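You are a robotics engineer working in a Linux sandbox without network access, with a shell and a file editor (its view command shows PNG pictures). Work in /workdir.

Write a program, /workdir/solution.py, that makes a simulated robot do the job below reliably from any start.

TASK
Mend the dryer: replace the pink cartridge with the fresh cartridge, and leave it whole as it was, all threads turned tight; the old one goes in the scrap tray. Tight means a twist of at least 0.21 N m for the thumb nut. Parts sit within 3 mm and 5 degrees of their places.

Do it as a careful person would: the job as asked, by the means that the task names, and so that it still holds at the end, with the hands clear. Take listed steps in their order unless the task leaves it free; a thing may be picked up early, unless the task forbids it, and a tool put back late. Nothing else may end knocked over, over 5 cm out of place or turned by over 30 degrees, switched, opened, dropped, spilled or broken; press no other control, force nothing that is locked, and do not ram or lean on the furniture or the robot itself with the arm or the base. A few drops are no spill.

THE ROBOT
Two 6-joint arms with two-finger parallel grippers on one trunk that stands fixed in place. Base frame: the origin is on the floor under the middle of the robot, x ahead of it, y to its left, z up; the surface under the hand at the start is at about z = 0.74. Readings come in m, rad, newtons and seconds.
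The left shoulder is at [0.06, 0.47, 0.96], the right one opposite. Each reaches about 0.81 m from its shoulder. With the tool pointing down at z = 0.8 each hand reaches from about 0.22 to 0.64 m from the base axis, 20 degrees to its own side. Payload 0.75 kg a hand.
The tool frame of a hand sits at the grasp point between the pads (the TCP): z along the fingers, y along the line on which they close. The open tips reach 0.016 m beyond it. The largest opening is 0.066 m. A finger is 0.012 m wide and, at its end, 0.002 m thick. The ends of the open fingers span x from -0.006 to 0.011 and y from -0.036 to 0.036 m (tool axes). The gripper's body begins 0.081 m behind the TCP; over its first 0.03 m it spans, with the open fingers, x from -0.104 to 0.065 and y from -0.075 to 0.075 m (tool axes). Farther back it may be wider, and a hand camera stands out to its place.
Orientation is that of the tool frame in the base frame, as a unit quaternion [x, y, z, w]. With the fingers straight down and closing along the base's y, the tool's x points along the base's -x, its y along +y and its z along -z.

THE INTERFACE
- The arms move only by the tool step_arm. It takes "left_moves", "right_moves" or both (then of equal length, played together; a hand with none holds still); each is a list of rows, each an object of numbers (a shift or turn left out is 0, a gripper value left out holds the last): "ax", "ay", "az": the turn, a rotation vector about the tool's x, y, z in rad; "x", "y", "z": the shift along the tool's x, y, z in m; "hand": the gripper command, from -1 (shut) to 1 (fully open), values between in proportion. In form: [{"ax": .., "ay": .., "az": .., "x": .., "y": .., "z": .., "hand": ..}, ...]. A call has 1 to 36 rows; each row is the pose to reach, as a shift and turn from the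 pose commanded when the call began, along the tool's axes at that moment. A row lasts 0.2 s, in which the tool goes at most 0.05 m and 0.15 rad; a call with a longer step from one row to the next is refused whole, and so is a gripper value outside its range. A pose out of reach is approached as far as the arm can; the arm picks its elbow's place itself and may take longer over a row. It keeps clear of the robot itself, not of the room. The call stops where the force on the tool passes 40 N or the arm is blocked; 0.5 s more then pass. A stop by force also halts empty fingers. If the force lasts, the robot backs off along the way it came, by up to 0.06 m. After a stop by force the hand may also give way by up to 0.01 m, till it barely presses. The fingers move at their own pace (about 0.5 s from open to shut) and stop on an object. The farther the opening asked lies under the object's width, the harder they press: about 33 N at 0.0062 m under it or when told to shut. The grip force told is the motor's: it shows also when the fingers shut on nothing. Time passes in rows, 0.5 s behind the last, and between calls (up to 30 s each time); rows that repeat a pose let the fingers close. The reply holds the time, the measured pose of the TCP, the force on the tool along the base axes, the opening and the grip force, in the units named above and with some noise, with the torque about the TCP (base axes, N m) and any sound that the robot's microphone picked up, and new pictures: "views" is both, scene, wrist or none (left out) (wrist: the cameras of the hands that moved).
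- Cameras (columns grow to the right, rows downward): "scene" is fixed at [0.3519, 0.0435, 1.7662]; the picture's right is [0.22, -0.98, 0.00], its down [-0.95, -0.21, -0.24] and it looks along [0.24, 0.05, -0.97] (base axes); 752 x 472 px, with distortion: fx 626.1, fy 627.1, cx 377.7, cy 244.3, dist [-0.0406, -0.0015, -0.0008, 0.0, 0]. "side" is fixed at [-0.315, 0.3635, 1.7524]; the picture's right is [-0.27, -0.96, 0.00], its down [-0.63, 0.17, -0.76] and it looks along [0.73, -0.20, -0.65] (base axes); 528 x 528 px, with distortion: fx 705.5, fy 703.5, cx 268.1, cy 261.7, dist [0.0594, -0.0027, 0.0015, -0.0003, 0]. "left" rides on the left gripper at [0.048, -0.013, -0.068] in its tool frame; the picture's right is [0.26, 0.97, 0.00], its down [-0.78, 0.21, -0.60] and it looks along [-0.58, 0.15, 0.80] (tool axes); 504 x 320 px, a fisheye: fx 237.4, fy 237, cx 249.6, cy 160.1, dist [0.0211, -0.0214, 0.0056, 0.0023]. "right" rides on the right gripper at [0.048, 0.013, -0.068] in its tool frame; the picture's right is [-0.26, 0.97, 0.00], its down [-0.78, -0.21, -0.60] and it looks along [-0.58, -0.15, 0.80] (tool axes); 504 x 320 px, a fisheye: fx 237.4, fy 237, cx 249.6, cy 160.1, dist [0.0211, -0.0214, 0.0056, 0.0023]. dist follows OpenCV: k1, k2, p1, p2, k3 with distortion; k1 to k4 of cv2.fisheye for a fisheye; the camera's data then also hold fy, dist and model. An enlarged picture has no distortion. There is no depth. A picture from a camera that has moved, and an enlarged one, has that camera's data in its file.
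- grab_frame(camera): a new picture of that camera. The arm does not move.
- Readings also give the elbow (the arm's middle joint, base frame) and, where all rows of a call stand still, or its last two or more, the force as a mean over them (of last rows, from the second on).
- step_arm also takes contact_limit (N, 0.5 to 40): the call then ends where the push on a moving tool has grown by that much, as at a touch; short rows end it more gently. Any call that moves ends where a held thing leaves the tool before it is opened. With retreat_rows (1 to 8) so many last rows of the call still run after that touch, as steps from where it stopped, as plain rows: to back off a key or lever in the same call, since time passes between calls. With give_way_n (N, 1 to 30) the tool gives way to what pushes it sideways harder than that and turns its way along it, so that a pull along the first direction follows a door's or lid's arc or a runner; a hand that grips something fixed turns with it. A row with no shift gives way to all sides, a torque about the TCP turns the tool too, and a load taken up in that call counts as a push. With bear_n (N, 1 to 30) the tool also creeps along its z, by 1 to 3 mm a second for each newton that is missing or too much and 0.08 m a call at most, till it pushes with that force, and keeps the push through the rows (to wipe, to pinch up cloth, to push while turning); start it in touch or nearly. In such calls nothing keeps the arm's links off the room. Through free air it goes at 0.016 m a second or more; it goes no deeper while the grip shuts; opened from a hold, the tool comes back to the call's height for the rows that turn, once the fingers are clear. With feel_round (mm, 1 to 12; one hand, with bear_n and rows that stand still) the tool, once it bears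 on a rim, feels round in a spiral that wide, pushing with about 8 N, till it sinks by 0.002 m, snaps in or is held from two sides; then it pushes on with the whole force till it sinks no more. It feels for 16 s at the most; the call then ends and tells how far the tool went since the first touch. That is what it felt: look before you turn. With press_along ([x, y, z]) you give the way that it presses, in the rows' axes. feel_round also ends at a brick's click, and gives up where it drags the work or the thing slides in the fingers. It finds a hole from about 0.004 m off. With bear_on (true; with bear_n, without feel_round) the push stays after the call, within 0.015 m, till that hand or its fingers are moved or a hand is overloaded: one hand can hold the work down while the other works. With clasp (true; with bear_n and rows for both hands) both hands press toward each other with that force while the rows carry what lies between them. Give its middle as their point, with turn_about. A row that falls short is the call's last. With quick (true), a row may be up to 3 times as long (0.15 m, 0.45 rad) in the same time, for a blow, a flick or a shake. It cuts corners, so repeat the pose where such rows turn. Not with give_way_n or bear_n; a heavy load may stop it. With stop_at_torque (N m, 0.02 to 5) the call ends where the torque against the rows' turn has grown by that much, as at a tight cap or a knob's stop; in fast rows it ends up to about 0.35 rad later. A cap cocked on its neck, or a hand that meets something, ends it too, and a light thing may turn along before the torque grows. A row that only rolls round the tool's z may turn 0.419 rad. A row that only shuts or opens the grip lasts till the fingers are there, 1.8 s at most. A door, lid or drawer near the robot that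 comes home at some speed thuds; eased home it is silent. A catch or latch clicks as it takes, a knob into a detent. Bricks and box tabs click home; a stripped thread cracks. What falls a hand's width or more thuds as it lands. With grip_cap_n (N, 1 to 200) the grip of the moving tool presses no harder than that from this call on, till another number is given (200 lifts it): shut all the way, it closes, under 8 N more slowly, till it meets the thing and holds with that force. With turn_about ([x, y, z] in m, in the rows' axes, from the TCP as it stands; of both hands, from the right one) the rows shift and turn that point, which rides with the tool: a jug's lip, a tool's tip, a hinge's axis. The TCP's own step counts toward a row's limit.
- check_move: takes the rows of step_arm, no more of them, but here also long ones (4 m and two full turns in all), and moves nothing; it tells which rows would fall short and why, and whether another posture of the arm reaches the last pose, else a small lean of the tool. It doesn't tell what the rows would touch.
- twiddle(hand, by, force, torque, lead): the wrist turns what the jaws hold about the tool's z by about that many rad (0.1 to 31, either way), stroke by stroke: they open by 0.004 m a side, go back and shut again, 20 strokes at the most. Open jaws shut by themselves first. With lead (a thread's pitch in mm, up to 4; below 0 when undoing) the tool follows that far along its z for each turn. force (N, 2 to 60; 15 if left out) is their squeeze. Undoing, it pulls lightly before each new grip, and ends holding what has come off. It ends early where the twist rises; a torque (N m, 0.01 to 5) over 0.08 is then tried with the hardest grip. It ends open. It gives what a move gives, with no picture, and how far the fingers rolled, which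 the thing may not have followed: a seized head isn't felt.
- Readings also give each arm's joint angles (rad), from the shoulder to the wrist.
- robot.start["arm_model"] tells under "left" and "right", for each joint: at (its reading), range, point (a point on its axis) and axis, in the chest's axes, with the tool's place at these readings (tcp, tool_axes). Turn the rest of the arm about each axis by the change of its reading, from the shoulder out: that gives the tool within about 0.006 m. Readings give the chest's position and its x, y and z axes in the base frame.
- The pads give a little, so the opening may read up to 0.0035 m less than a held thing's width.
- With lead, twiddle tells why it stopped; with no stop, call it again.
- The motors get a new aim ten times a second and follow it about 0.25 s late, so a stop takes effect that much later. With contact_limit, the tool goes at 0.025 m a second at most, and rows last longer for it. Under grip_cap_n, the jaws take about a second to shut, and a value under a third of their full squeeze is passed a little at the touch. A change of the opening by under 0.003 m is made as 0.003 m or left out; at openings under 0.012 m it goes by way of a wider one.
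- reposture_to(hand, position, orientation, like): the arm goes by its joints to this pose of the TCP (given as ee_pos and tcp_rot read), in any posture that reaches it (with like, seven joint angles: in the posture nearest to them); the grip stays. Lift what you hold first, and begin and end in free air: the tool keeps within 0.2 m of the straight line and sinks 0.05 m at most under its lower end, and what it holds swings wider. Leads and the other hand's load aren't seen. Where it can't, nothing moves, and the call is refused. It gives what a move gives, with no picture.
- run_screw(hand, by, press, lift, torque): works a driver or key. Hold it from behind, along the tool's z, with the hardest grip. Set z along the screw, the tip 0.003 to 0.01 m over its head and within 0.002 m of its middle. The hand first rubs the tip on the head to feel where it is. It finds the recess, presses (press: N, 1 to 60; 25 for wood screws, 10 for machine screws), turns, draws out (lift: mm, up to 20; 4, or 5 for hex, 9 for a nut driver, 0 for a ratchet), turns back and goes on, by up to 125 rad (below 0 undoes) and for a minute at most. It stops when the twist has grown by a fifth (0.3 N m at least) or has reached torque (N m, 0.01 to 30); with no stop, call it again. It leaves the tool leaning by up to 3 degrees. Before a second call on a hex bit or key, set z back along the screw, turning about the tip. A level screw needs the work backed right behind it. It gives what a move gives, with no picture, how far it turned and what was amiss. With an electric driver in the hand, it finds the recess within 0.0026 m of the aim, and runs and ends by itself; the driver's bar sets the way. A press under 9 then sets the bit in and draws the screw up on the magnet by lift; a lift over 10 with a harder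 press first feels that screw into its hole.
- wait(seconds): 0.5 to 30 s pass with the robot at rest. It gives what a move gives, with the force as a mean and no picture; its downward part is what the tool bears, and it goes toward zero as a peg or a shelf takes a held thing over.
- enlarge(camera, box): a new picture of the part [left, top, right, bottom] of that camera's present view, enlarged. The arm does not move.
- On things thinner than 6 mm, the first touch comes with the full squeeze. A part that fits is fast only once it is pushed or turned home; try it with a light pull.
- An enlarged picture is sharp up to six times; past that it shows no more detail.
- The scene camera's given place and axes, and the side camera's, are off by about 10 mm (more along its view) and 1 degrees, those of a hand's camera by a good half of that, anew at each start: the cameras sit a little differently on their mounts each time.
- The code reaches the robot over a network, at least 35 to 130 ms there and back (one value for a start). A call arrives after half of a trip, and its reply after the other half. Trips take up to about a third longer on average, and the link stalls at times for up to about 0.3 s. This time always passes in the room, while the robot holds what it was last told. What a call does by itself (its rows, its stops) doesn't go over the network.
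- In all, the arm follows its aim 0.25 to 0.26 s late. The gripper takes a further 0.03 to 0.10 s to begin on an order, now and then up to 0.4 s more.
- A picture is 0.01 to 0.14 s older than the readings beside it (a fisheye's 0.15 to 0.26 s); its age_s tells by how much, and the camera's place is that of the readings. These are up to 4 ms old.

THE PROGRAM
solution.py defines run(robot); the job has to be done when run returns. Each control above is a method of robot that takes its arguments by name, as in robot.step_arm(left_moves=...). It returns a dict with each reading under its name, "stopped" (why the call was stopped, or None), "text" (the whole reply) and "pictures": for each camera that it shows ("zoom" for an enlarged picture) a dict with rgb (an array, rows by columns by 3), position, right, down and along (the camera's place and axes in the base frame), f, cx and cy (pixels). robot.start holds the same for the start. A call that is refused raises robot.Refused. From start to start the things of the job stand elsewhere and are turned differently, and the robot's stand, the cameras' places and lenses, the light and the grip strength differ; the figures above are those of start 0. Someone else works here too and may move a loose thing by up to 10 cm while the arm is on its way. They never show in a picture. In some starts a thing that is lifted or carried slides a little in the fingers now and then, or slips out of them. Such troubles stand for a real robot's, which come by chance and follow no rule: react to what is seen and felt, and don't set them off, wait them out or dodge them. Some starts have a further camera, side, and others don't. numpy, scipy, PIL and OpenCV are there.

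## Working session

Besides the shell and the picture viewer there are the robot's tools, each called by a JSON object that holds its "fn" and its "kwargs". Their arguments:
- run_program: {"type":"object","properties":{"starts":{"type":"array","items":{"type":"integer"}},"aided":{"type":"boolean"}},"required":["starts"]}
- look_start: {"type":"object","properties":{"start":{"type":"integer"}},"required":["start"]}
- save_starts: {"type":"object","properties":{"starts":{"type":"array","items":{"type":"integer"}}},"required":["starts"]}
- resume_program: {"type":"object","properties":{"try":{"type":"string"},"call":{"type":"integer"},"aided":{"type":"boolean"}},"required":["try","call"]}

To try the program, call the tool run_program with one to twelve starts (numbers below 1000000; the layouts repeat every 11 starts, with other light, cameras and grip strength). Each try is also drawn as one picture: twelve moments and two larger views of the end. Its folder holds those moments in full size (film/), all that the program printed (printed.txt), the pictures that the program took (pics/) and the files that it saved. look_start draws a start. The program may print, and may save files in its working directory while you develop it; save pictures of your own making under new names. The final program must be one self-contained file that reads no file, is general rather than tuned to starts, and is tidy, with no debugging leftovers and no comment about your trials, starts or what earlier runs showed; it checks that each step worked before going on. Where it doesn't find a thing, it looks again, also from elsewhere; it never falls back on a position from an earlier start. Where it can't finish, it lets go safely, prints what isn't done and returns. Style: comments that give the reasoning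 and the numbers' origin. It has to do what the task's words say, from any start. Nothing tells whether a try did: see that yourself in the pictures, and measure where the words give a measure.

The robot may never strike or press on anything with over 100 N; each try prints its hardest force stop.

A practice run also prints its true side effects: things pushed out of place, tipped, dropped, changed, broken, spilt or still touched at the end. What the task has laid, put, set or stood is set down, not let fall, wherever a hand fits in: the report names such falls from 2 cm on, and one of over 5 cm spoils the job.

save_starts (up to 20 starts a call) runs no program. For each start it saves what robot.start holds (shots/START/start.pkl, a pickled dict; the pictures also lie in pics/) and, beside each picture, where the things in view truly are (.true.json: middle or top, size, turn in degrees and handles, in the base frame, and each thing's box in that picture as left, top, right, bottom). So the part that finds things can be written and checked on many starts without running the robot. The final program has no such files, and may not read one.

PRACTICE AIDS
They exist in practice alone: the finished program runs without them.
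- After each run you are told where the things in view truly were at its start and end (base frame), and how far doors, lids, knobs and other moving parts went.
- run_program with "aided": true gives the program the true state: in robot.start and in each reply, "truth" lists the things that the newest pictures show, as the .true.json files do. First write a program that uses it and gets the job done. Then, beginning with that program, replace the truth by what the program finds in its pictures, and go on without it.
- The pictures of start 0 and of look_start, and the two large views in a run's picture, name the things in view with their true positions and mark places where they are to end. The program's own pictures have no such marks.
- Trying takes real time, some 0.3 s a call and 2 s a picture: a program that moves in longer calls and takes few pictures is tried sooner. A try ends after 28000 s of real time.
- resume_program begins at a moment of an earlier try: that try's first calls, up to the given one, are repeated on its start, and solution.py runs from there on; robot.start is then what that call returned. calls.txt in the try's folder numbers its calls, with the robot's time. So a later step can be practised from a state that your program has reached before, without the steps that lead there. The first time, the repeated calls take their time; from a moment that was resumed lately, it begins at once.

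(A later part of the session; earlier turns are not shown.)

```bash
cd /workdir && cat src/c_vision.py src/d_arm.py
```

```text
# ---------------------------------------------------------------- laying a shape over a picture

Outline = namedtuple("Outline", "points normals inks")
Fit = namedtuple("Fit", "pose spread score")  # pose: of the shape in the camera's frame


class View:
    """An enlarged picture, which is free of distortion."""

    def __init__(self, picture):
        self.rgb = picture["rgb"].astype(np.float32)
        self.size = np.array(self.rgb.shape[1::-1])
        self.f, self.centre = picture["f"], np.array([picture["cx"], picture["cy"]])
        axes = np.column_stack([picture["right"], picture["down"], picture["along"]])
        self.pose = frame(Rotation.from_matrix(axes).as_matrix(), picture["position"])
        # Divided by the brightness around it, an edge counts the same in light and shade;
        # the 30 grey levels keep the grain of black areas from counting as edges.
        light = cv2.GaussianBlur(self.rgb.mean(2), (0, 0), 25)[..., None] + 30
        self.sharp = cv2.GaussianBlur(self.rgb, (0, 0), 0.8) / light
        self.soft = cv2.GaussianBlur(self.sharp, (0, 0), 2.0)

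    def project(self, points):
        return self.f * points[..., :2] / points[..., 2:] + self.centre

    def ray(self, pixels):
        flat = (np.asarray(pixels, float) - self.centre) / self.f
        return np.concatenate([flat, np.ones_like(flat[..., :1])], -1)

    def on_level(self, pixels, z):
        """Where the rays of these pixels meet the level plane at height z."""
        rays = self.ray(pixels) @ self.pose[:3, :3].T
        return self.pose[:3, 3] + rays * (z - self.pose[2, 3]) / rays[..., 2:]


def sample(image, pixels):
    pixels = pixels.astype(np.float32)
    return cv2.remap(image, pixels[..., 0], pixels[..., 1], cv2.INTER_LINEAR, borderMode=cv2.BORDER_REPLICATE)


def outline(view, shape, pose, blockers, spacing=5.0):
    """Points along the visible rims of a shape, with the outward direction in the picture.
    Blockers are (pose, shape) pairs, in the camera's frame too, that may stand in front."""
    found = [np.zeros((0, 8))]
    for piece in shape:
        corners = apply(pose, piece.points)
        if piece.ink is None or corners[:, 2].min() < 0.01:
            continue
        pixels = view.project(corners)
        first = cv2.convexHull(pixels.astype(np.float32), returnPoints=False)[:, 0]
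        second = np.roll(first, -1)
        sides = pixels[second] - pixels[first]
        ends = np.r_[0, np.cumsum(norm(sides, axis=1))]
        along = np.arange(spacing / 2, ends[-1], spacing)
        side = np.searchsorted(ends, along) - 1
        a, b, length = first[side], second[side], np.diff(ends)[side]
        share = (along - ends[side]) / length
        share = share * corners[a, 2] / (share * corners[a, 2] + (1 - share) * corners[b, 2])
        points = piece.points[a] + share[:, None] * (piece.points[b] - piece.points[a])
        at = view.project(apply(pose, points))
        seen = ((at > 3) & (at < view.size - 4)).all(1) & ~(piece.cut[a] & piece.cut[b])
        normals = np.c_[sides[side, 1], -sides[side, 0]] / length[:, None]
        found.append(np.c_[points, normals, np.tile(piece.ink, (len(points), 1))][seen])
    found = np.vstack(found)
    # A shape's own pieces are shrunk so as not to hide their rims; others are grown for safety.
    for where, pieces, slack in [(pose, shape, 0.0003)] + [(*blocker, -0.001) for blocker in blockers]:
        to_blocker = inv(where)
        for piece in pieces:
            if piece.opaque:
                found = found[~piece.hides(apply(to_blocker @ pose, found[:, :3]), to_blocker[:3, 3], slack)]
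    return Outline(found[:, :3], found[:, 3:5], found[:, 5:])


def contrast(inside, outside, inks):
    step = inside - outside
    inked = np.einsum("ijk,ik->ij", step, inks).clip(0)
    return np.where(inks.any(1)[:, None], inked, np.sqrt(np.einsum("ijk,ijk->ij", step, step)) / 1.5)


def edges_across(view, pixels, rim, reach):
    """For each point of a rim, the four best edges within reach px: offset and merit (0 to 1)."""
    offsets = np.arange(-reach - 1, reach + 1.01, 0.5)
    across = pixels[:, None] + rim.normals[:, None] * offsets[:, None]
    tangent = (rim.normals[:, ::-1] * (-1, 1))[:, None]
    colours = sum(sample(view.sharp, across + tangent * k) for k in (-1.5, 0, 1.5)) / 3
    strength = contrast(colours[:, :-2], colours[:, 2:], rim.inks)
    before, here, after = strength[:, :-2], strength[:, 1:-1], strength[:, 2:]
    # A step of 5 % counts half: that is about twice the grain.
    merit = ((here >= after) & (here > before)) * here**2 / (here**2 + 0.05**2) * (1 + np.tanh(here / 0.3)) / 2
    peak = offsets[2:-2] + 0.25 * ((before - after) / np.minimum(before - 2 * here + after, -1e-6)).clip(-1, 1)
    best = np.argsort(-merit, axis=1)[:, :4]
    return np.take_along_axis(peak, best, 1), np.take_along_axis(merit, best, 1)


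def slide(view, shape, pose, blockers, reach):
    """Slides the outline over the picture by up to reach px: the best (merit, pose)."""
    rim = outline(view, shape, pose, blockers, 7.0)
    if len(rim.points) < 12:
        return 0.0, pose
    rim = Outline(*(values[::len(values) // 120 + 1] for values in rim))
    pixels = view.project(apply(pose, rim.points))
    shifts = np.array(list(itertools.product(np.arange(-reach, reach + 1, 3.0), repeat=2)))
    at, out = pixels[:, None] + shifts, rim.normals[:, None] * 2.5
    merit = np.tanh(contrast(sample(view.soft, at - out), sample(view.soft, at + out), rim.inks) / 0.15).mean(0)
    middle = pixels.mean(0)
    return merit.max(), frame(swing(view.ray(middle), view.ray(middle + shifts[merit.argmax()]))) @ pose


def snap(view, shape, pose, blockers, expected, doubt):
    """Draws the outline onto the picture's edges, from 8 px off down to less than one.
    The expected pose and its covariance settle whatever the edges leave open."""
    stiffness = inv(doubt)
    for width in (8, 4, 2, 1, 0.7):
        rim = outline(view, shape, pose, blockers)
        if len(rim.points) < 15:
            return Fit(pose, doubt, 0.0)
        points = apply(pose, rim.points)
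        offsets, merit = edges_across(view, view.project(points), rim, 3 * width + 2)
        pull = np.c_[rim.normals, -(rim.normals * points[:, :2]).sum(1) / points[:, 2]] * view.f / points[:, 2:]
        pull = pull @ pose[:3, :3]
        slope = np.c_[pull, np.cross(rim.points, pull)]
        astray, step = untwist(inv(expected) @ pose), np.zeros(6)
        for narrowing in np.linspace(1.3, 0.8, 6):
            like = merit * np.exp(-0.5 * ((offsets - (slope @ step)[:, None]) / (width * narrowing))**2)
            weight = like / (like.sum(1, keepdims=True) + 0.1) / (1 + width**2 / 2)
            firmness = slope.T @ (slope * weight.sum(1)[:, None]) + stiffness
            step = np.linalg.solve(firmness, slope.T @ (weight * offsets).sum(1) - stiffness @ astray)
        pose = pose @ twist(step)
    support = (merit * np.exp(-0.5 * (offsets - (slope @ step)[:, None])**2)).max(1)
    astray += step
    # The score is the share of the outline that lies on edges, less a little for straying.
    return Fit(pose, inv(firmness), support.sum() / (len(support) + 5) - 0.004 * astray @ stiffness @ astray)


def match(view, shape, expected, doubt, blockers=(), tries=8, reach=30):
    """The best fit from the expected pose and from poses scattered around it."""
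    scatter = np.random.default_rng(0).normal(size=(tries, 6)) @ np.linalg.cholesky(doubt).T
    starts = [expected] + [expected @ twist(step) for step in scatter]
    slid = sorted((slide(view, shape, start, blockers, reach) for start in starts), key=lambda s: -s[0])
    starts = [expected] + [pose for _, pose in slid[:5]]
    return max((snap(view, shape, start, blockers, expected, doubt) for start in starts), key=lambda f: f.score)


# ---------------------------------------------------------------- the arms

class Slipped(Trouble):
    """The part is no longer between the fingers."""


class Chain:
    """The six moving joints: waist, shoulder, elbow, forearm, wrist, roll."""

    def __init__(self, start, side):
        model = start["arm_model"][side]
        chest = frame(np.transpose(start["chest axes"]), start["chest position"])
        self.used = norm(model["axis"], axis=1) > 0.5
        self.rest = np.array(model["at"])[self.used]
        self.axes = np.array(model["axis"])[self.used] @ chest[:3, :3].T
        self.axes /= norm(self.axes, axis=1)[:, None]
        self.pivots = apply(chest, np.array(model["point"])[self.used])
        self.shoulder = self.pivots[1]
        axes = Rotation.from_matrix(chest[:3, :3] @ np.transpose(model["tool_axes"])).as_matrix()
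        self.tool = frame(axes, apply(chest, np.array(model["tcp"])))
        self.low, self.high = np.transpose(model["range"])[:, self.used]
        self.low[2] = 0.42  # the elbow is straight at 0.2, where the arm can't be steered

    def unfold(self, joints):
        """The tool's pose, and its shift and turn for a turn of each joint."""
        pose, axes, pivots = np.eye(4), [], []
        for axis, pivot, angle in zip(self.axes, self.pivots, joints - self.rest):
            axes.append(pose[:3, :3] @ axis)
            pivots.append(apply(pose, pivot))
            rotation = turn(axis * angle)
            pose = pose @ frame(rotation, pivot - rotation @ pivot)
        pose = pose @ self.tool
        return pose, np.vstack([np.cross(axes, pose[:3, 3] - pivots).T, np.transpose(axes)])

    def pose(self, joints):
        return self.unfold(joints)[0]

    def solve(self, goal, joints):
        """The joints near the given ones that come closest to the goal.  A radian counts
        as only 0.1 m, so that at the end of its reach the tool leans before it falls short."""
        weights = np.array([1, 1, 1, 0.1, 0.1, 0.1])
        for _ in range(25):
            pose, slopes = self.unfold(joints)
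            miss = weights * np.r_[goal[:3, 3] - pose[:3, 3], turn_vector(goal[:3, :3] @ pose[:3, :3].T)]
            slopes = slopes * weights[:, None]
            for _ in range(2):
                step = np.linalg.solve(slopes.T @ slopes + 1e-6 * np.eye(6), slopes.T @ miss)
                at_stop = ((joints <= self.low) & (step < 0)) | ((joints >= self.high) & (step > 0))
                slopes = slopes * ~at_stop
            joints = np.clip(joints + step / max(1, abs(step).max() / 0.5), self.low, self.high)
            if abs(step).max() < 1e-4:
                break
        return joints


Sighting = namedtuple("Sighting", "score pose error doubt")


class Hand:
    """One arm with its gripper and camera.  All poses here are the best guess of true ones."""

    # A joint sticks until its command is this far ahead of it (about 80 % of what was
    # measured, so that making up for it never overshoots).
    SLACK = np.array([3.5, 9.0, 4.0, 2.5, 3.5, 4.0]) / 1000
    ROW = ("x", "y", "z", "ax", "ay", "az")

    def __init__(self, robot, side):
        self.robot, self.side = robot, side
        self.chain = Chain(robot.start, side)
        self.take_readings(robot.start)
        self.command = self.joints.copy()
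        picture = robot.start["pictures"][side]
        self.lens = picture["f"], picture["cx"], picture["cy"]
        self.eye, self.eye_known = inv(self.read) @ View(picture).pose, False
        self.error = np.zeros(6)  # shift and turn about the TCP, base axes, from the read pose to the true one
        self.fixes = []           # (joints, error, its covariance) as the camera has found them
        self.part = self.hold = None  # what is in the fingers, and its pose in the tool frame

    def take_readings(self, reply):
        def reading(name):
            return np.array(reply[f"{self.side}_{name}"], float)
        self.read = frame(Rotation.from_quat(reading("tcp_rot")).as_matrix(), reading("ee_pos"))
        # The tool's pose is told more finely than the joints' angles.
        self.joints = self.chain.solve(self.read, reading("joint angles")[self.chain.used])
        self.gap, self.torque = float(reading("finger_gap")), reading("ft_torque")

    # ---- where the hand truly is

    def corrected(self, read, sign=1):
        return frame(turn(sign * self.error[3:]) @ read[:3, :3], read[:3, 3] + sign * self.error[:3])

    @property
    def pose(self):
        return self.corrected(self.read)

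    @property
    def camera(self):
        return self.pose @ self.eye

    def pose_at(self, joints):
        return self.corrected(self.chain.pose(joints))

    def joints_for(self, goal, near):
        return self.chain.solve(self.corrected(goal, -1), near)

    def nearest_fix(self, joints):
        """The error found in the most similar posture, and how far it can be trusted in this one.
        The error changes by about 4 mm and 0.03 rad per radian of the joints, hardly with the roll."""
        if not self.fixes:
            return np.zeros(6), spread(0.006, 0.006, 0.008, 0.05, 0.05, 0.05)
        apart = [norm((joints - fix[0]) * (1, 1, 1, 1, 1, 0.15)) for fix in self.fixes]
        index = np.argmin(apart - 0.01 * np.arange(len(apart)))  # the newer, the better
        shift, tilt = 0.0005 + 0.006 * min(apart[index], 1.2), 0.003 + 0.04 * min(apart[index], 1.2)
        return self.fixes[index][1], self.fixes[index][2] + spread(shift, shift, shift, tilt, tilt, tilt)

    # ---- seeing

    def look(self, half_width=0.5, below=0.0):
        """A picture from the top edge of the fisheye, which looks along the fingers, down to
        a little below its middle; both measures are in radians from that middle."""
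        f, cx, cy = self.lens
        box = [cx - half_width * f, 0, cx + half_width * f, cy + below * f]
        return View(self.robot.enlarge(camera=self.side, box=[int(v) for v in box])["pictures"]["zoom"])

    def find_eye(self):
        """The camera sits some 5 mm off its told place; the fingers in its picture give the true one."""
        for gap in (0.066, 0.045, 0.03):
            self.open(gap)
            fit = match(self.look(0.6, 0.3), fingers(self.gap), inv(self.eye),
                        spread(0.006, 0.006, 0.006, 0.004, 0.004, 0.004), tries=12, reach=45)
            if fit.score > 0.5:
                self.eye, self.eye_known = inv(fit.pose), True
                return
        raise Trouble(f"the {self.side} camera does not make out its fingers")

    def in_the_way(self, others=()):
        """What may hide something from the camera: the fingers, their load, and other (pose, shape)s."""
        blockers = [(inv(self.eye), fingers(self.gap, whole=True))]
        if self.part:
            blockers.append((inv(self.eye) @ self.hold, self.part.hull))
        return blockers + [(inv(self.camera) @ pose, shape) for pose, shape in others]

    def sight(self, view, shape, pose, doubt, others=(), **search):
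        """Looks for a shape near a pose that is known up to the covariance doubt.  What the picture
        shows amiss is shared out between the thing and the hand by how unsure each one is."""
        expected = inv(self.camera) @ pose
        own = self.nearest_fix(self.joints)[1]
        effect = -carry_over(inv(pose) @ frame(None, self.pose[:3, 3]))
        both = doubt + effect @ own @ effect.T
        fit = match(view, shape, expected, both, self.in_the_way(others), **search)
        pose = pose @ twist(doubt @ inv(both) @ untwist(inv(expected) @ fit.pose))
        tool = pose @ inv(fit.pose) @ inv(self.eye)
        gain = own @ effect.T @ inv(both)
        error = np.r_[tool[:3, 3] - self.read[:3, 3], turn_vector(tool[:3, :3] @ self.read[:3, :3].T)]
        return Sighting(fit.score, pose, error, own - gain @ (both - fit.spread) @ gain.T)

    def believe(self, sighting):
        self.error = sighting.error
        self.fixes.append((self.joints, sighting.error, sighting.doubt))

    # ---- moving

    def send(self, rows, **options):
        reply = self.robot.step_arm(**{f"{self.side}_moves": rows}, **options)
        self.take_readings(reply)
        if reply["stopped"]:
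            self.command = self.joints.copy()  # after a stop the robot aims at where it is
        return reply["stopped"]

    def follow(self, path, pressing=False):
        """Goes through joint positions, each joint's command ahead by its slack.  When pressing,
        what the arm stays behind is the push; in free air it is an error in the reckoning."""
        for first in range(0, len(path), 20):
            origin, at, rows = inv(self.chain.pose(self.command)), self.joints, []
            for joints in path[first:first + 20]:
                moves = abs(joints - at) > 0.0006
                self.command = np.where(moves, joints + np.sign(joints - at) * self.SLACK, self.command)
                at = np.where(moves, joints, at)
                rows.append(dict(zip(self.ROW, untwist(origin @ self.chain.pose(self.command)).tolist())))
            stopped = self.send(rows + rows[-1:])
            if not pressing:
                self.command = self.joints + np.clip(self.command - self.joints, -self.SLACK, self.SLACK)
            self.check_hold(stopped)

    def check_hold(self, stopped):
        if self.part and (self.gap < self.part.width - 0.008 or "left the tool" in (stopped or "")):
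            raise Slipped(f"the {self.part.name} slipped out")
        if stopped:
            raise Trouble(f"the {self.side} arm was stopped: {stopped}")

    def straight(self, joints, goal, stride):
        """The joint positions along a straight line, stride m or 0.1 rad apart at most."""
        start = self.pose_at(joints)
        shift, rotation = goal[:3, 3] - start[:3, 3], turn_vector(goal[:3, :3] @ start[:3, :3].T)
        count = int(max(norm(shift) / stride, norm(rotation) / 0.1)) + 1
        path = [joints]
        for share in np.arange(1, count + 1) / count:
            between = frame(turn(rotation * share) @ start[:3, :3], start[:3, 3] + shift * share)
            path.append(self.joints_for(between, path[-1]))
        return path[1:]

    def thinned(self, path):
        """Leaves out what positions it can, keeping the rows within 0.03 m and 0.11 rad."""
        poses, kept = [self.chain.pose(joints) for joints in path], []
        last = self.read
        for joints, pose, following in zip(path, poses, poses[1:]):
            step = untwist(inv(last) @ following)
            if norm(step[:3]) > 0.03 or norm(step[3:]) > 0.11:
                kept.append(joints)
                last = pose
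        return kept + path[-1:]

    def line(self, goal, stride=0.01, pressing=False):
        self.follow(self.straight(self.joints, goal, stride), pressing)

    def settle(self, goal, point=(0, 0, 0), within=0.0007):
        """Nudges the hand until a point of the tool frame is over its goal; tells whether it got there."""
        for _ in range(7):
            miss = apply(self.pose, np.array(point)) - apply(goal, np.array(point))
            askew = angle_between(self.pose[:3, 2], goal[:3, 2])
            if norm(miss[:2]) < within and abs(miss[2]) < 0.0015 and askew < 0.012:
                return True
            self.line(goal)
        return False

    def relax(self):
        """Takes the push out of the arm by aiming at where it is."""
        row = untwist(inv(self.chain.pose(self.command)) @ self.read)
        self.command = self.joints.copy()
        self.check_hold(self.send([dict(zip(self.ROW, row.tolist()))] * 2))

    def roll(self, angle, stride=0.4, **options):
        """Turns the tool about its z and nothing else; tells why it stopped, if it did."""
        count = int(abs(angle) / stride) + 1
        self.command[5] -= angle  # the last joint's axis is the tool's -z
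        return self.send([{"az": angle * (i + 1) / count} for i in range(count)], **options)

    def open(self, gap):
        self.part = self.hold = None
        if abs(gap - self.gap) > 0.002:
            self.send([{"hand": float(np.clip(gap / 0.033 - 1, -1, 1))}])

    def shut(self):
        self.send([{"hand": -1.0}])
```

```bash
cd /workdir && cat src/e_room.py src/f_plan.py
```

```text
# ---------------------------------------------------------------- the table from above

def standing(position, yaw=0.0):
    return frame(turn(UP * yaw), position)


def on_table(sideways, yaw=0.5):
    """The covariance of a thing that stands flat, somewhere within so many metres."""
    return spread(sideways, sideways, 0.001, 0.005, 0.005, yaw)


class Survey:
    """The scene camera's picture, laid flat on the table in cells of 2.5 mm."""

    CELL, CORNER, CELLS = 0.0025, np.array([0.15, -0.6]), (400, 640)

    def __init__(self, view):
        self.view = view
        self.grid = self.CORNER + self.CELL * np.dstack(np.indices(self.CELLS))
        pixels = view.project(apply(inv(view.pose), np.dstack([self.grid, np.full(self.CELLS, TABLE_Z)])))
        self.seen = ((pixels > 1) & (pixels < view.size - 2)).all(2)
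        red, green, blue = np.log(sample(cv2.GaussianBlur(view.rgb, (0, 0), 0.8), pixels) + 8).transpose(2, 0, 1)
        # Colours are taken as ratios to the table's, which fills most of the space
        # in front of the robot; that takes out the light and the camera's cast.
        colour = np.dstack([red - green, blue - green, green])
        ahead = self.seen & (abs(self.grid - (0.5, 0.15)) < (0.2, 0.3)).all(2)
        self.red, self.blue, self.light = (colour - np.median(colour[ahead], 0)).transpose(2, 0, 1)
        # Glare makes the table as white as paper, but it has no edges.  So the bare table
        # is every smooth patch that on the whole has the table's colour.
        smooth = cv2.GaussianBlur(colour * (2, 2, 1), (0, 0), 1.0)
        steep = norm(np.dstack(np.gradient(smooth, axis=(0, 1))), axis=2)
        count, patches = cv2.connectedComponents(((steep < 0.04) & self.seen).astype(np.uint8), connectivity=4)
        self.bare = np.zeros(self.CELLS, bool)
        for label in np.flatnonzero(np.bincount(patches.ravel(), minlength=count)[1:] > 400) + 1:
            patch = patches == label
            if abs(np.median(self.red[patch])) < 0.09 and abs(np.median(self.blue[patch])) < 0.12:
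                self.bare |= patch & (self.blue > -0.25) & (self.light > -1.0)
        self.room = cv2.distanceTransform(self.bare.astype(np.uint8), cv2.DIST_L2, 5) * self.CELL

    def share(self, mask, inner, outer):
        """For each cell, the share of the ring around it that the mask covers."""
        reach = int(outer / self.CELL)
        radius = norm(np.indices((2 * reach + 1,) * 2) - reach, axis=0) * self.CELL
        ring = ((radius >= inner) & (radius <= outer)).astype(np.float32)
        return cv2.filter2D(mask.astype(np.float32), -1, ring / ring.sum())

    def islands(self, mask, radius, height, count=3):
        """The best places for a patch of the mask that has bare table around it, which sets it apart
        from the drawings on the leaflet; as foot points of things that show the patch at this height."""
        mask = mask & self.seen
        merit = self.share(mask, 0, radius) - self.share(mask, radius + 0.02, radius + 0.045)
        merit *= self.share(self.bare, radius + 0.025, radius + 0.05)**2
        places = []
        while len(places) < count and merit.max() > 0.01:
            spot = self.grid[np.unravel_index(merit.argmax(), self.CELLS)]
            merit[norm(self.grid - spot, axis=2) < radius + 0.03] = 0
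            eye = self.view.pose[:3, 3]
            places.append(np.r_[spot + (eye[:2] - spot) * height / (eye[2] - TABLE_Z), TABLE_Z])
        return places

    def find(self, shape, places, yaws=(0.0,)):
        """The pose at one of the places in which the shape fits the picture best, or None."""
        to_camera, doubt = inv(self.view.pose), spread(0.015, 0.015, 0.002, 0.01, 0.01, 0.2)
        fits = [match(self.view, shape, to_camera @ standing(place, yaw), doubt, tries=0, reach=12)
                for place in places for yaw in yaws]
        best = max(fits, key=lambda fit: fit.score, default=None)
        if best is None or best.score < 0.2:
            return None
        pose = self.view.pose @ best.pose
        return standing(np.r_[pose[:2, 3], TABLE_Z], np.arctan2(pose[1, 0], pose[0, 0]))

    def leaflet(self, dryer):
        """A wedge that holds the leaflet, the nearest large white sheet: it rises from its foot
        by 0.27 m over 0.19 m.  An empty list if there is none."""
        white = self.seen & ~self.bare & (self.light > -0.3) & (self.red > 0.07) & (self.blue > -0.15)
        sheet = cv2.morphologyEx(white.astype(np.uint8), cv2.MORPH_OPEN, np.ones((5, 5), np.uint8))
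        sheet = cv2.morphologyEx(sheet, cv2.MORPH_CLOSE, np.ones((5, 5), np.uint8))
        edges = []
        for contour in cv2.findContours(sheet, cv2.RETR_EXTERNAL, cv2.CHAIN_APPROX_SIMPLE)[0]:
            if cv2.contourArea(contour) * self.CELL**2 < 0.02:
                continue
            filled = cv2.fillPoly(np.zeros_like(sheet), [contour], 1)
            core = cv2.erode(filled, np.ones((13, 13), np.uint8))  # drops the lid where it seems to touch
            cells = np.argwhere(filled & cv2.dilate(core, np.ones((15, 15), np.uint8))).astype(np.int32)
            if len(cells):
                corners = self.CORNER + self.CELL * cv2.approxPolyDP(cv2.convexHull(cells), 8, True)[:, 0]
                edges += [(a, b) for a, b in zip(corners, np.roll(corners, -1, 0)) if norm(a - b) > 0.15]
        if not edges:
            return []
        a, b = min(edges, key=lambda edge: norm(np.linspace(*edge, 20) - dryer[:2], axis=1).min())
        along = np.r_[b - a, 0] / norm(b - a)
        back = np.cross(UP, along) * np.sign(np.cross(UP, along)[:2] @ (a - dryer[:2]))
        ends = np.r_[a, TABLE_Z] - 0.01 * along, np.r_[b, TABLE_Z] + 0.01 * along
        return [Piece([1000 * (end + depth * back + height * UP) for end in ends
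                       for depth, height in ((0, 0), (0.19, 0.27), (0.25, 0.27), (0.25, 0))])]

    def room_at(self, position):
        """How far the table is bare all round this place."""
        cell = np.round((position[:2] - self.CORNER) / self.CELL).astype(int)
        return self.room[tuple(cell)] if ((cell >= 0) & (cell < self.CELLS)).all() else 0.0


# ---------------------------------------------------------------- choosing grips, places and paths

def tool_axes(heading, lean=0.0):
    """Fingers down and leaning toward the heading, the camera on the other side."""
    return turn(UP * heading) @ turn([0, np.pi - lean, 0])


def backed(tool, distance):
    return moved(tool, -distance * tool[:3, 2])


def nominal_hold(part, lean):
    """A part's pose in the tool frame when it is pinched in the middle of the finger tips.
    The nut is held on the tool's axis instead, so that the wrist alone can turn it."""
    pinch = (0 if part.shape is NUT else 0.003, 0, 0.013)
    return frame(None, pinch) @ inv(frame(tool_axes(0, lean), UP * part.grip))


def gripper_points(hand, gap):
    """Points all over fingers, camera and body (as the robot's description gives it), in the tool frame."""
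    points = [finger.points[:4] * (1 - share) + finger.points[4:] * share
              for finger in fingers(gap, whole=True) for share in np.linspace(0, 1, 6)]
    points.append(hand.eye[:3, 3] + np.array(list(itertools.product((-0.013, 0.013), repeat=3))))
    body = np.array(list(itertools.product(np.linspace(-0.104, 0.065, 10), np.linspace(-0.075, 0.075, 9),
                                           (-0.081, -0.105, -0.13))))
    outer = (body == body.min(0))[:, :2].any(1) | (body == body.max(0)).any(1)
    return np.vstack(points + [body[outer]])


Place = namedtuple("Place", "kind pose")  # kind: "rod", "tray" or "table"
Posture = namedtuple("Posture", "cost tool")
Leg = namedtuple("Leg", "cost hand lean place")


class Bench:
    """What stands where, and how the hands can get at it."""

    TRUNK = [block((-300, 200), (-600, 600), (700, 930))]  # the plate that the shoulders stand on
    OVER_ROD = ROD_TOP + 0.012  # a part's foot passes this high, so that a small slide does not snag it

    def __init__(self, left, right):
        self.left, self.right = left, right
        self.nut = Part("nut", NUT, grip=0.006, width=0.0315, seat=0.136)
        self.lid = Part("lid", LID, grip=0.020, width=0.028, seat=0.108)
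        self.jacket = Part("jacket", JACKET, grip=0.068, width=0.056, seat=0.024, either_end=True)
        self.pink = Part("pink cartridge", cartridge(PINK), grip=0.054, width=0.04, seat=0.031, either_end=True)
        self.fresh = Part("fresh cartridge", cartridge(BLUE), grip=0.054, width=0.04, seat=0.031, either_end=True)
        self.parts = [self.nut, self.lid, self.jacket, self.pink, self.fresh]
        self.survey = self.dryer = self.tray = None
        self.leaflet = []
        self.offset = np.zeros(3)  # from the scene camera's idea of a place to the hands'

    @property
    def level(self):
        return TABLE_Z + self.offset[2]

    def seat(self, part):
        return Place("rod", moved(self.dryer, UP * part.seat))

    def place_of(self, part):
        if part.on_rod:
            return Place("rod", part.pose)
        inside = (abs(apply(inv(self.tray), apply(part.pose, UP * part.height / 2))[:2]) < (0.06, 0.055)).all()
        return Place("tray" if inside else "table", part.pose)

    def things(self, but=None, dryer=True, tray=True):
        """The (pose, solid shape) of all that stands about, but for one part and what the hands hold."""
        found = [(part.pose, part.hull) for part in self.parts if part.pose is not None
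                 and part not in (but, self.left.part, self.right.part) and (dryer or not part.on_rod)]
        if dryer and self.dryer is not None:
            found.append((self.dryer, DRYER_HULL))
        if tray and self.tray is not None:
            found.append((self.tray, TRAY))
        return found + [(frame(None, self.offset), self.leaflet), (np.eye(4), self.TRUNK)]

    @staticmethod
    def clearance(points, things):
        gaps = [piece.distance(apply(inv(pose), points)).min() for pose, shape in things for piece in shape]
        return min(gaps, default=1.0)

    # ---- postures

    def joints_for(self, hand, tool):
        """The joints for a tool pose, with the elbow up and the wrist not flipped."""
        out = tool[:3, 3] - 0.2 * tool[:3, 2] - hand.chain.shoulder  # the wrist is 0.2 m behind the TCP
        waist = -np.arctan2(out[1], out[0])
        pitch = np.clip(angle_between(tool[:3, 2], out * (1, 1, 0)) - 0.4, 0.5, 1.6)
        joints = np.array([waist, 0.6, 1.3, 0.0, pitch, 0.0])
        unrolled = hand.chain.pose(joints)
        rest = swing(tool[:3, 2], unrolled[:3, 2]) @ tool[:3, :3]
        joints[5] = np.clip(-turn_vector(unrolled[:3, :3].T @ rest)[2], -3, 3)
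        return hand.joints_for(tool, joints)

    def strain(self, hand, tool):
        """How awkward a tool pose is: a nearly straight elbow or wrist, a twisted forearm, a long roll."""
        if norm(tool[:3, 3] - 0.2 * tool[:3, 2] - hand.chain.shoulder) > 0.61:  # upper arm and forearm
            return np.inf
        joints = self.joints_for(hand, tool)
        miss = untwist(inv(tool) @ hand.pose_at(joints))
        _, _, elbow, forearm, wrist, roll = joints
        if norm(miss[:3]) > 0.002 or norm(miss[3:]) > 0.02 or wrist < 0.25 or abs(forearm) > 1.7 or abs(roll) > 2.9:
            return np.inf
        return 3 * max(0, 0.75 - elbow) + 3 * max(0, 0.5 - wrist) + 0.2 * abs(forearm) + 0.15 * abs(roll)

    def opening(self, part):
        return min(0.066, part.width + 0.026)

    def standoff(self, part):
        """How far back along the tool the finger tips are 20 mm clear of a part's top."""
        return part.height - part.grip + 0.023

    def lift(self, part, place):
        """How far a part rises to be clear of its place."""
        if place.kind == "rod":
            return self.dryer[2, 3] + self.OVER_ROD - place.pose[2, 3]
        return 0.05 if place.kind == "tray" else 0.018

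    def posture(self, hand, part, hold, place):
        """The best way round for a hand to hold a part at a place, or None."""
        axis, foot = place.pose[:3, 2], place.pose[:3, 3]
        across = np.cross(UP, foot - hand.chain.shoulder if abs(axis[2]) > 0.9 else axis)
        across = np.cross(axis, np.cross(across, axis))
        across /= norm(across)
        start = frame(np.column_stack([np.cross(across, axis), across, axis]), foot)
        pads = hold[1, :2]
        things = self.things(part, dryer=place.kind != "rod", tray=place.kind != "tray")
        points = gripper_points(hand, self.opening(part))
        best = Posture(np.inf, None)
        for spin in np.radians(sorted(range(-165, 181, 15), key=abs)):
            tool = start @ frame(turn(UP * (spin + np.arctan2(pads[0], pads[1])))) @ inv(hold)
            if tool[2, 2] > -0.45 or abs(tool[2, 1]) > 0.3:  # from above, and with the pads upright
                continue
            poses = [tool, moved(tool, UP * self.lift(part, place)), backed(tool, self.standoff(part))]
            cost = self.strain(hand, tool)
            if cost >= best.cost:
                continue
            gap = self.clearance(np.vstack([apply(pose, points) for pose in poses]), things)
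            if gap < 0.008 or apply(tool, points)[:, 2].min() < self.level + 0.001:
                continue
            cost = max(cost, *(self.strain(hand, pose) for pose in poses[1:])) + 50 * max(0, 0.03 - gap)
            if cost < best.cost:
                best = Posture(cost, tool)
            if best.cost < 0.15 * abs(spin):  # no farther roll can do better
                break
        return None if best.tool is None else best

    # ---- who takes a part where

    def leg(self, part, source, targets):
        """The best hand and lean to carry a part to one of the targets in one go, or None.
        On the rod the tool stays nearly upright, or its camera would not see the dryer."""
        if "rod" in (source.kind, targets[0].kind):
            leans = [0] if part is self.nut else [0, 5, 10]
        else:
            leans = [0, 15, 25, 35, 45, 55]
        best = None
        for lean, hand in itertools.product(np.radians(leans), (self.left, self.right)):
            price = 1.5 * abs(lean) + 0.3 * (hand is self.right)
            if best and best.cost <= price:
                continue
            hold = nominal_hold(part, lean)
            take = self.posture(hand, part, hold, source)
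            for rank, target in enumerate(targets if take else []):
                give = self.posture(hand, part, hold, target)
                if give and (not best or price + take.cost + give.cost + 0.1 * rank < best.cost):
                    best = Leg(price + take.cost + give.cost + 0.1 * rank, hand, lean, target)
        return best

    def tray_places(self):
        """The middle, and a spot toward each shoulder that leaves a cartridge 15 mm to the walls."""
        spots = [np.zeros(3)]
        for hand in (self.left, self.right):
            toward = apply(inv(self.tray), hand.chain.shoulder) * (1, 1, 0)
            spots.append(toward / abs(toward).max() * 0.02)
        return [Place("tray", standing(apply(self.tray, spot) + UP * TRAY_FLOOR)) for spot in spots]

    def stopover(self, part, targets):
        """A leg to a spot of bare table from which the part can go on to the targets."""
        source, things = self.place_of(part), self.things(part)
        spots = np.array([(x, y, self.level) for x in np.arange(0.26, 0.8, 0.02) for y in np.arange(-0.5, 0.8, 0.02)])
        room = np.array([self.survey.room_at(spot - self.offset) for spot in spots])
        spots, room = spots[room > part.radius + 0.025], room[room > part.radius + 0.025]
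        others = [pose[:3, 3] for pose, _ in things[:-2]]
        nearest = norm((spots[:, None] - others)[..., :2], axis=2).min(1)
        cost = norm((spots - source.pose[:3, 3])[:, :2], axis=1) + norm((spots - targets[0].pose[:3, 3])[:, :2], axis=1)
        cost += 8 * (0.13 - nearest).clip(0) + 4 * (0.08 - room).clip(0) + 6 * (0.35 - spots[:, 0]).clip(0)
        if targets[0].kind == "rod" and part is not self.fresh:  # keep out of the cartridges' way
            for busy in (self.tray, self.fresh.pose):
                cost += 2 * (0.25 - norm((spots - busy[:3, 3])[:, :2], axis=1)).clip(0)
        reach = {hand: norm((spots - hand.chain.shoulder)[:, :2], axis=1) for hand in (self.left, self.right)}
        if "rod" in (source.kind, targets[0].kind):  # upright, a hand gets 0.59 m from its shoulder
            cost[np.minimum(*reach.values()) > 0.58] = np.inf
        cost[nearest < 0.085] = np.inf
        found = []
        while len(found) < 4 and np.isfinite(cost).any():
            spot, price = spots[cost.argmin()], cost.min()
            cost[norm(spots - spot, axis=1) < 0.03] = np.inf
            place = [Place("table", standing(spot))]
            onward = self.leg(part, place[0], targets)
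            there = onward and self.leg(part, source, place)
            if there:
                found.append(there._replace(cost=there.cost + onward.cost + 4 * price))
        if not found:
            raise Trouble(f"no hand can take the {part.name} where it has to go")
        return min(found, key=lambda leg: leg.cost)

    # ---- paths

    def travel(self, hand, goal):
        """Takes the hand to a pose by the lowest path that keeps 15 mm from everything."""
        hand.error = hand.nearest_fix(self.joints_for(hand, goal))[0]
        end, start = self.joints_for(hand, goal), hand.pose
        points = gripper_points(hand, hand.gap)
        if hand.part:
            points = np.vstack([points, apply(hand.hold, hand.part.skin)])
        things = self.things()

        def room(path):
            swept = np.vstack([apply(hand.pose_at(joints), points) for joints in path])
            return min(self.clearance(swept, things), swept[:, 2].min() - self.level + 0.005)

        def by_joints(a, b):
            count = int(max(abs(b - a).sum() / 0.1, abs(b - a)[:3].sum() * 0.7 / 0.025)) + 1
            return list(np.linspace(a, b, count + 1)[1:])

        wanted = min(0.015, room([hand.joints]) - 0.002, room([end]) - 0.002)
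        sideways = np.cross(UP, goal[:3, 3] - start[:3, 3])
        sideways /= max(norm(sideways), 1e-6)
        best = (-1.0, None)
        for rise, detour in itertools.product((0, 0.025, 0.05, 0.09, 0.13, 0.18), (0, 0.07, -0.07, 0.14, -0.14)):
            height = max(start[2, 3], goal[2, 3]) + rise
            up = [hand.joints] + hand.straight(hand.joints, moved(start, UP * (height - start[2, 3])), 0.02)
            down = ([end] + hand.straight(end, moved(goal, UP * (height - goal[2, 3])), 0.02))[::-1]
            middle = (up[-1] + down[0]) / 2
            if detour:
                middle = hand.joints_for(moved(hand.pose_at(middle), detour * sideways), middle)
            corners = up + [middle] + down
            path = [joints for a, b in zip(corners, corners[1:]) for joints in by_joints(a, b)]
            best = max(best, (room(path), path), key=lambda option: option[0])
            if best[0] >= wanted:
                break
        if best[0] < min(wanted, 0.004):
            raise Trouble(f"there is no clear path for the {hand.side} hand")
        hand.follow(hand.thinned(best[1]))

    def park(self, hand):
        """Close to its shoulder and to the side, above the leaflet's top and out of the scene camera's view."""
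        heading = 0.5 if hand is self.left else -0.5
        position = hand.chain.shoulder + (0.3 * np.cos(heading), 0.3 * np.sin(heading), 0.11)
        if norm(hand.pose[:3, 3] - position) > 0.04:
            self.travel(hand, frame(tool_axes(heading), position))
```

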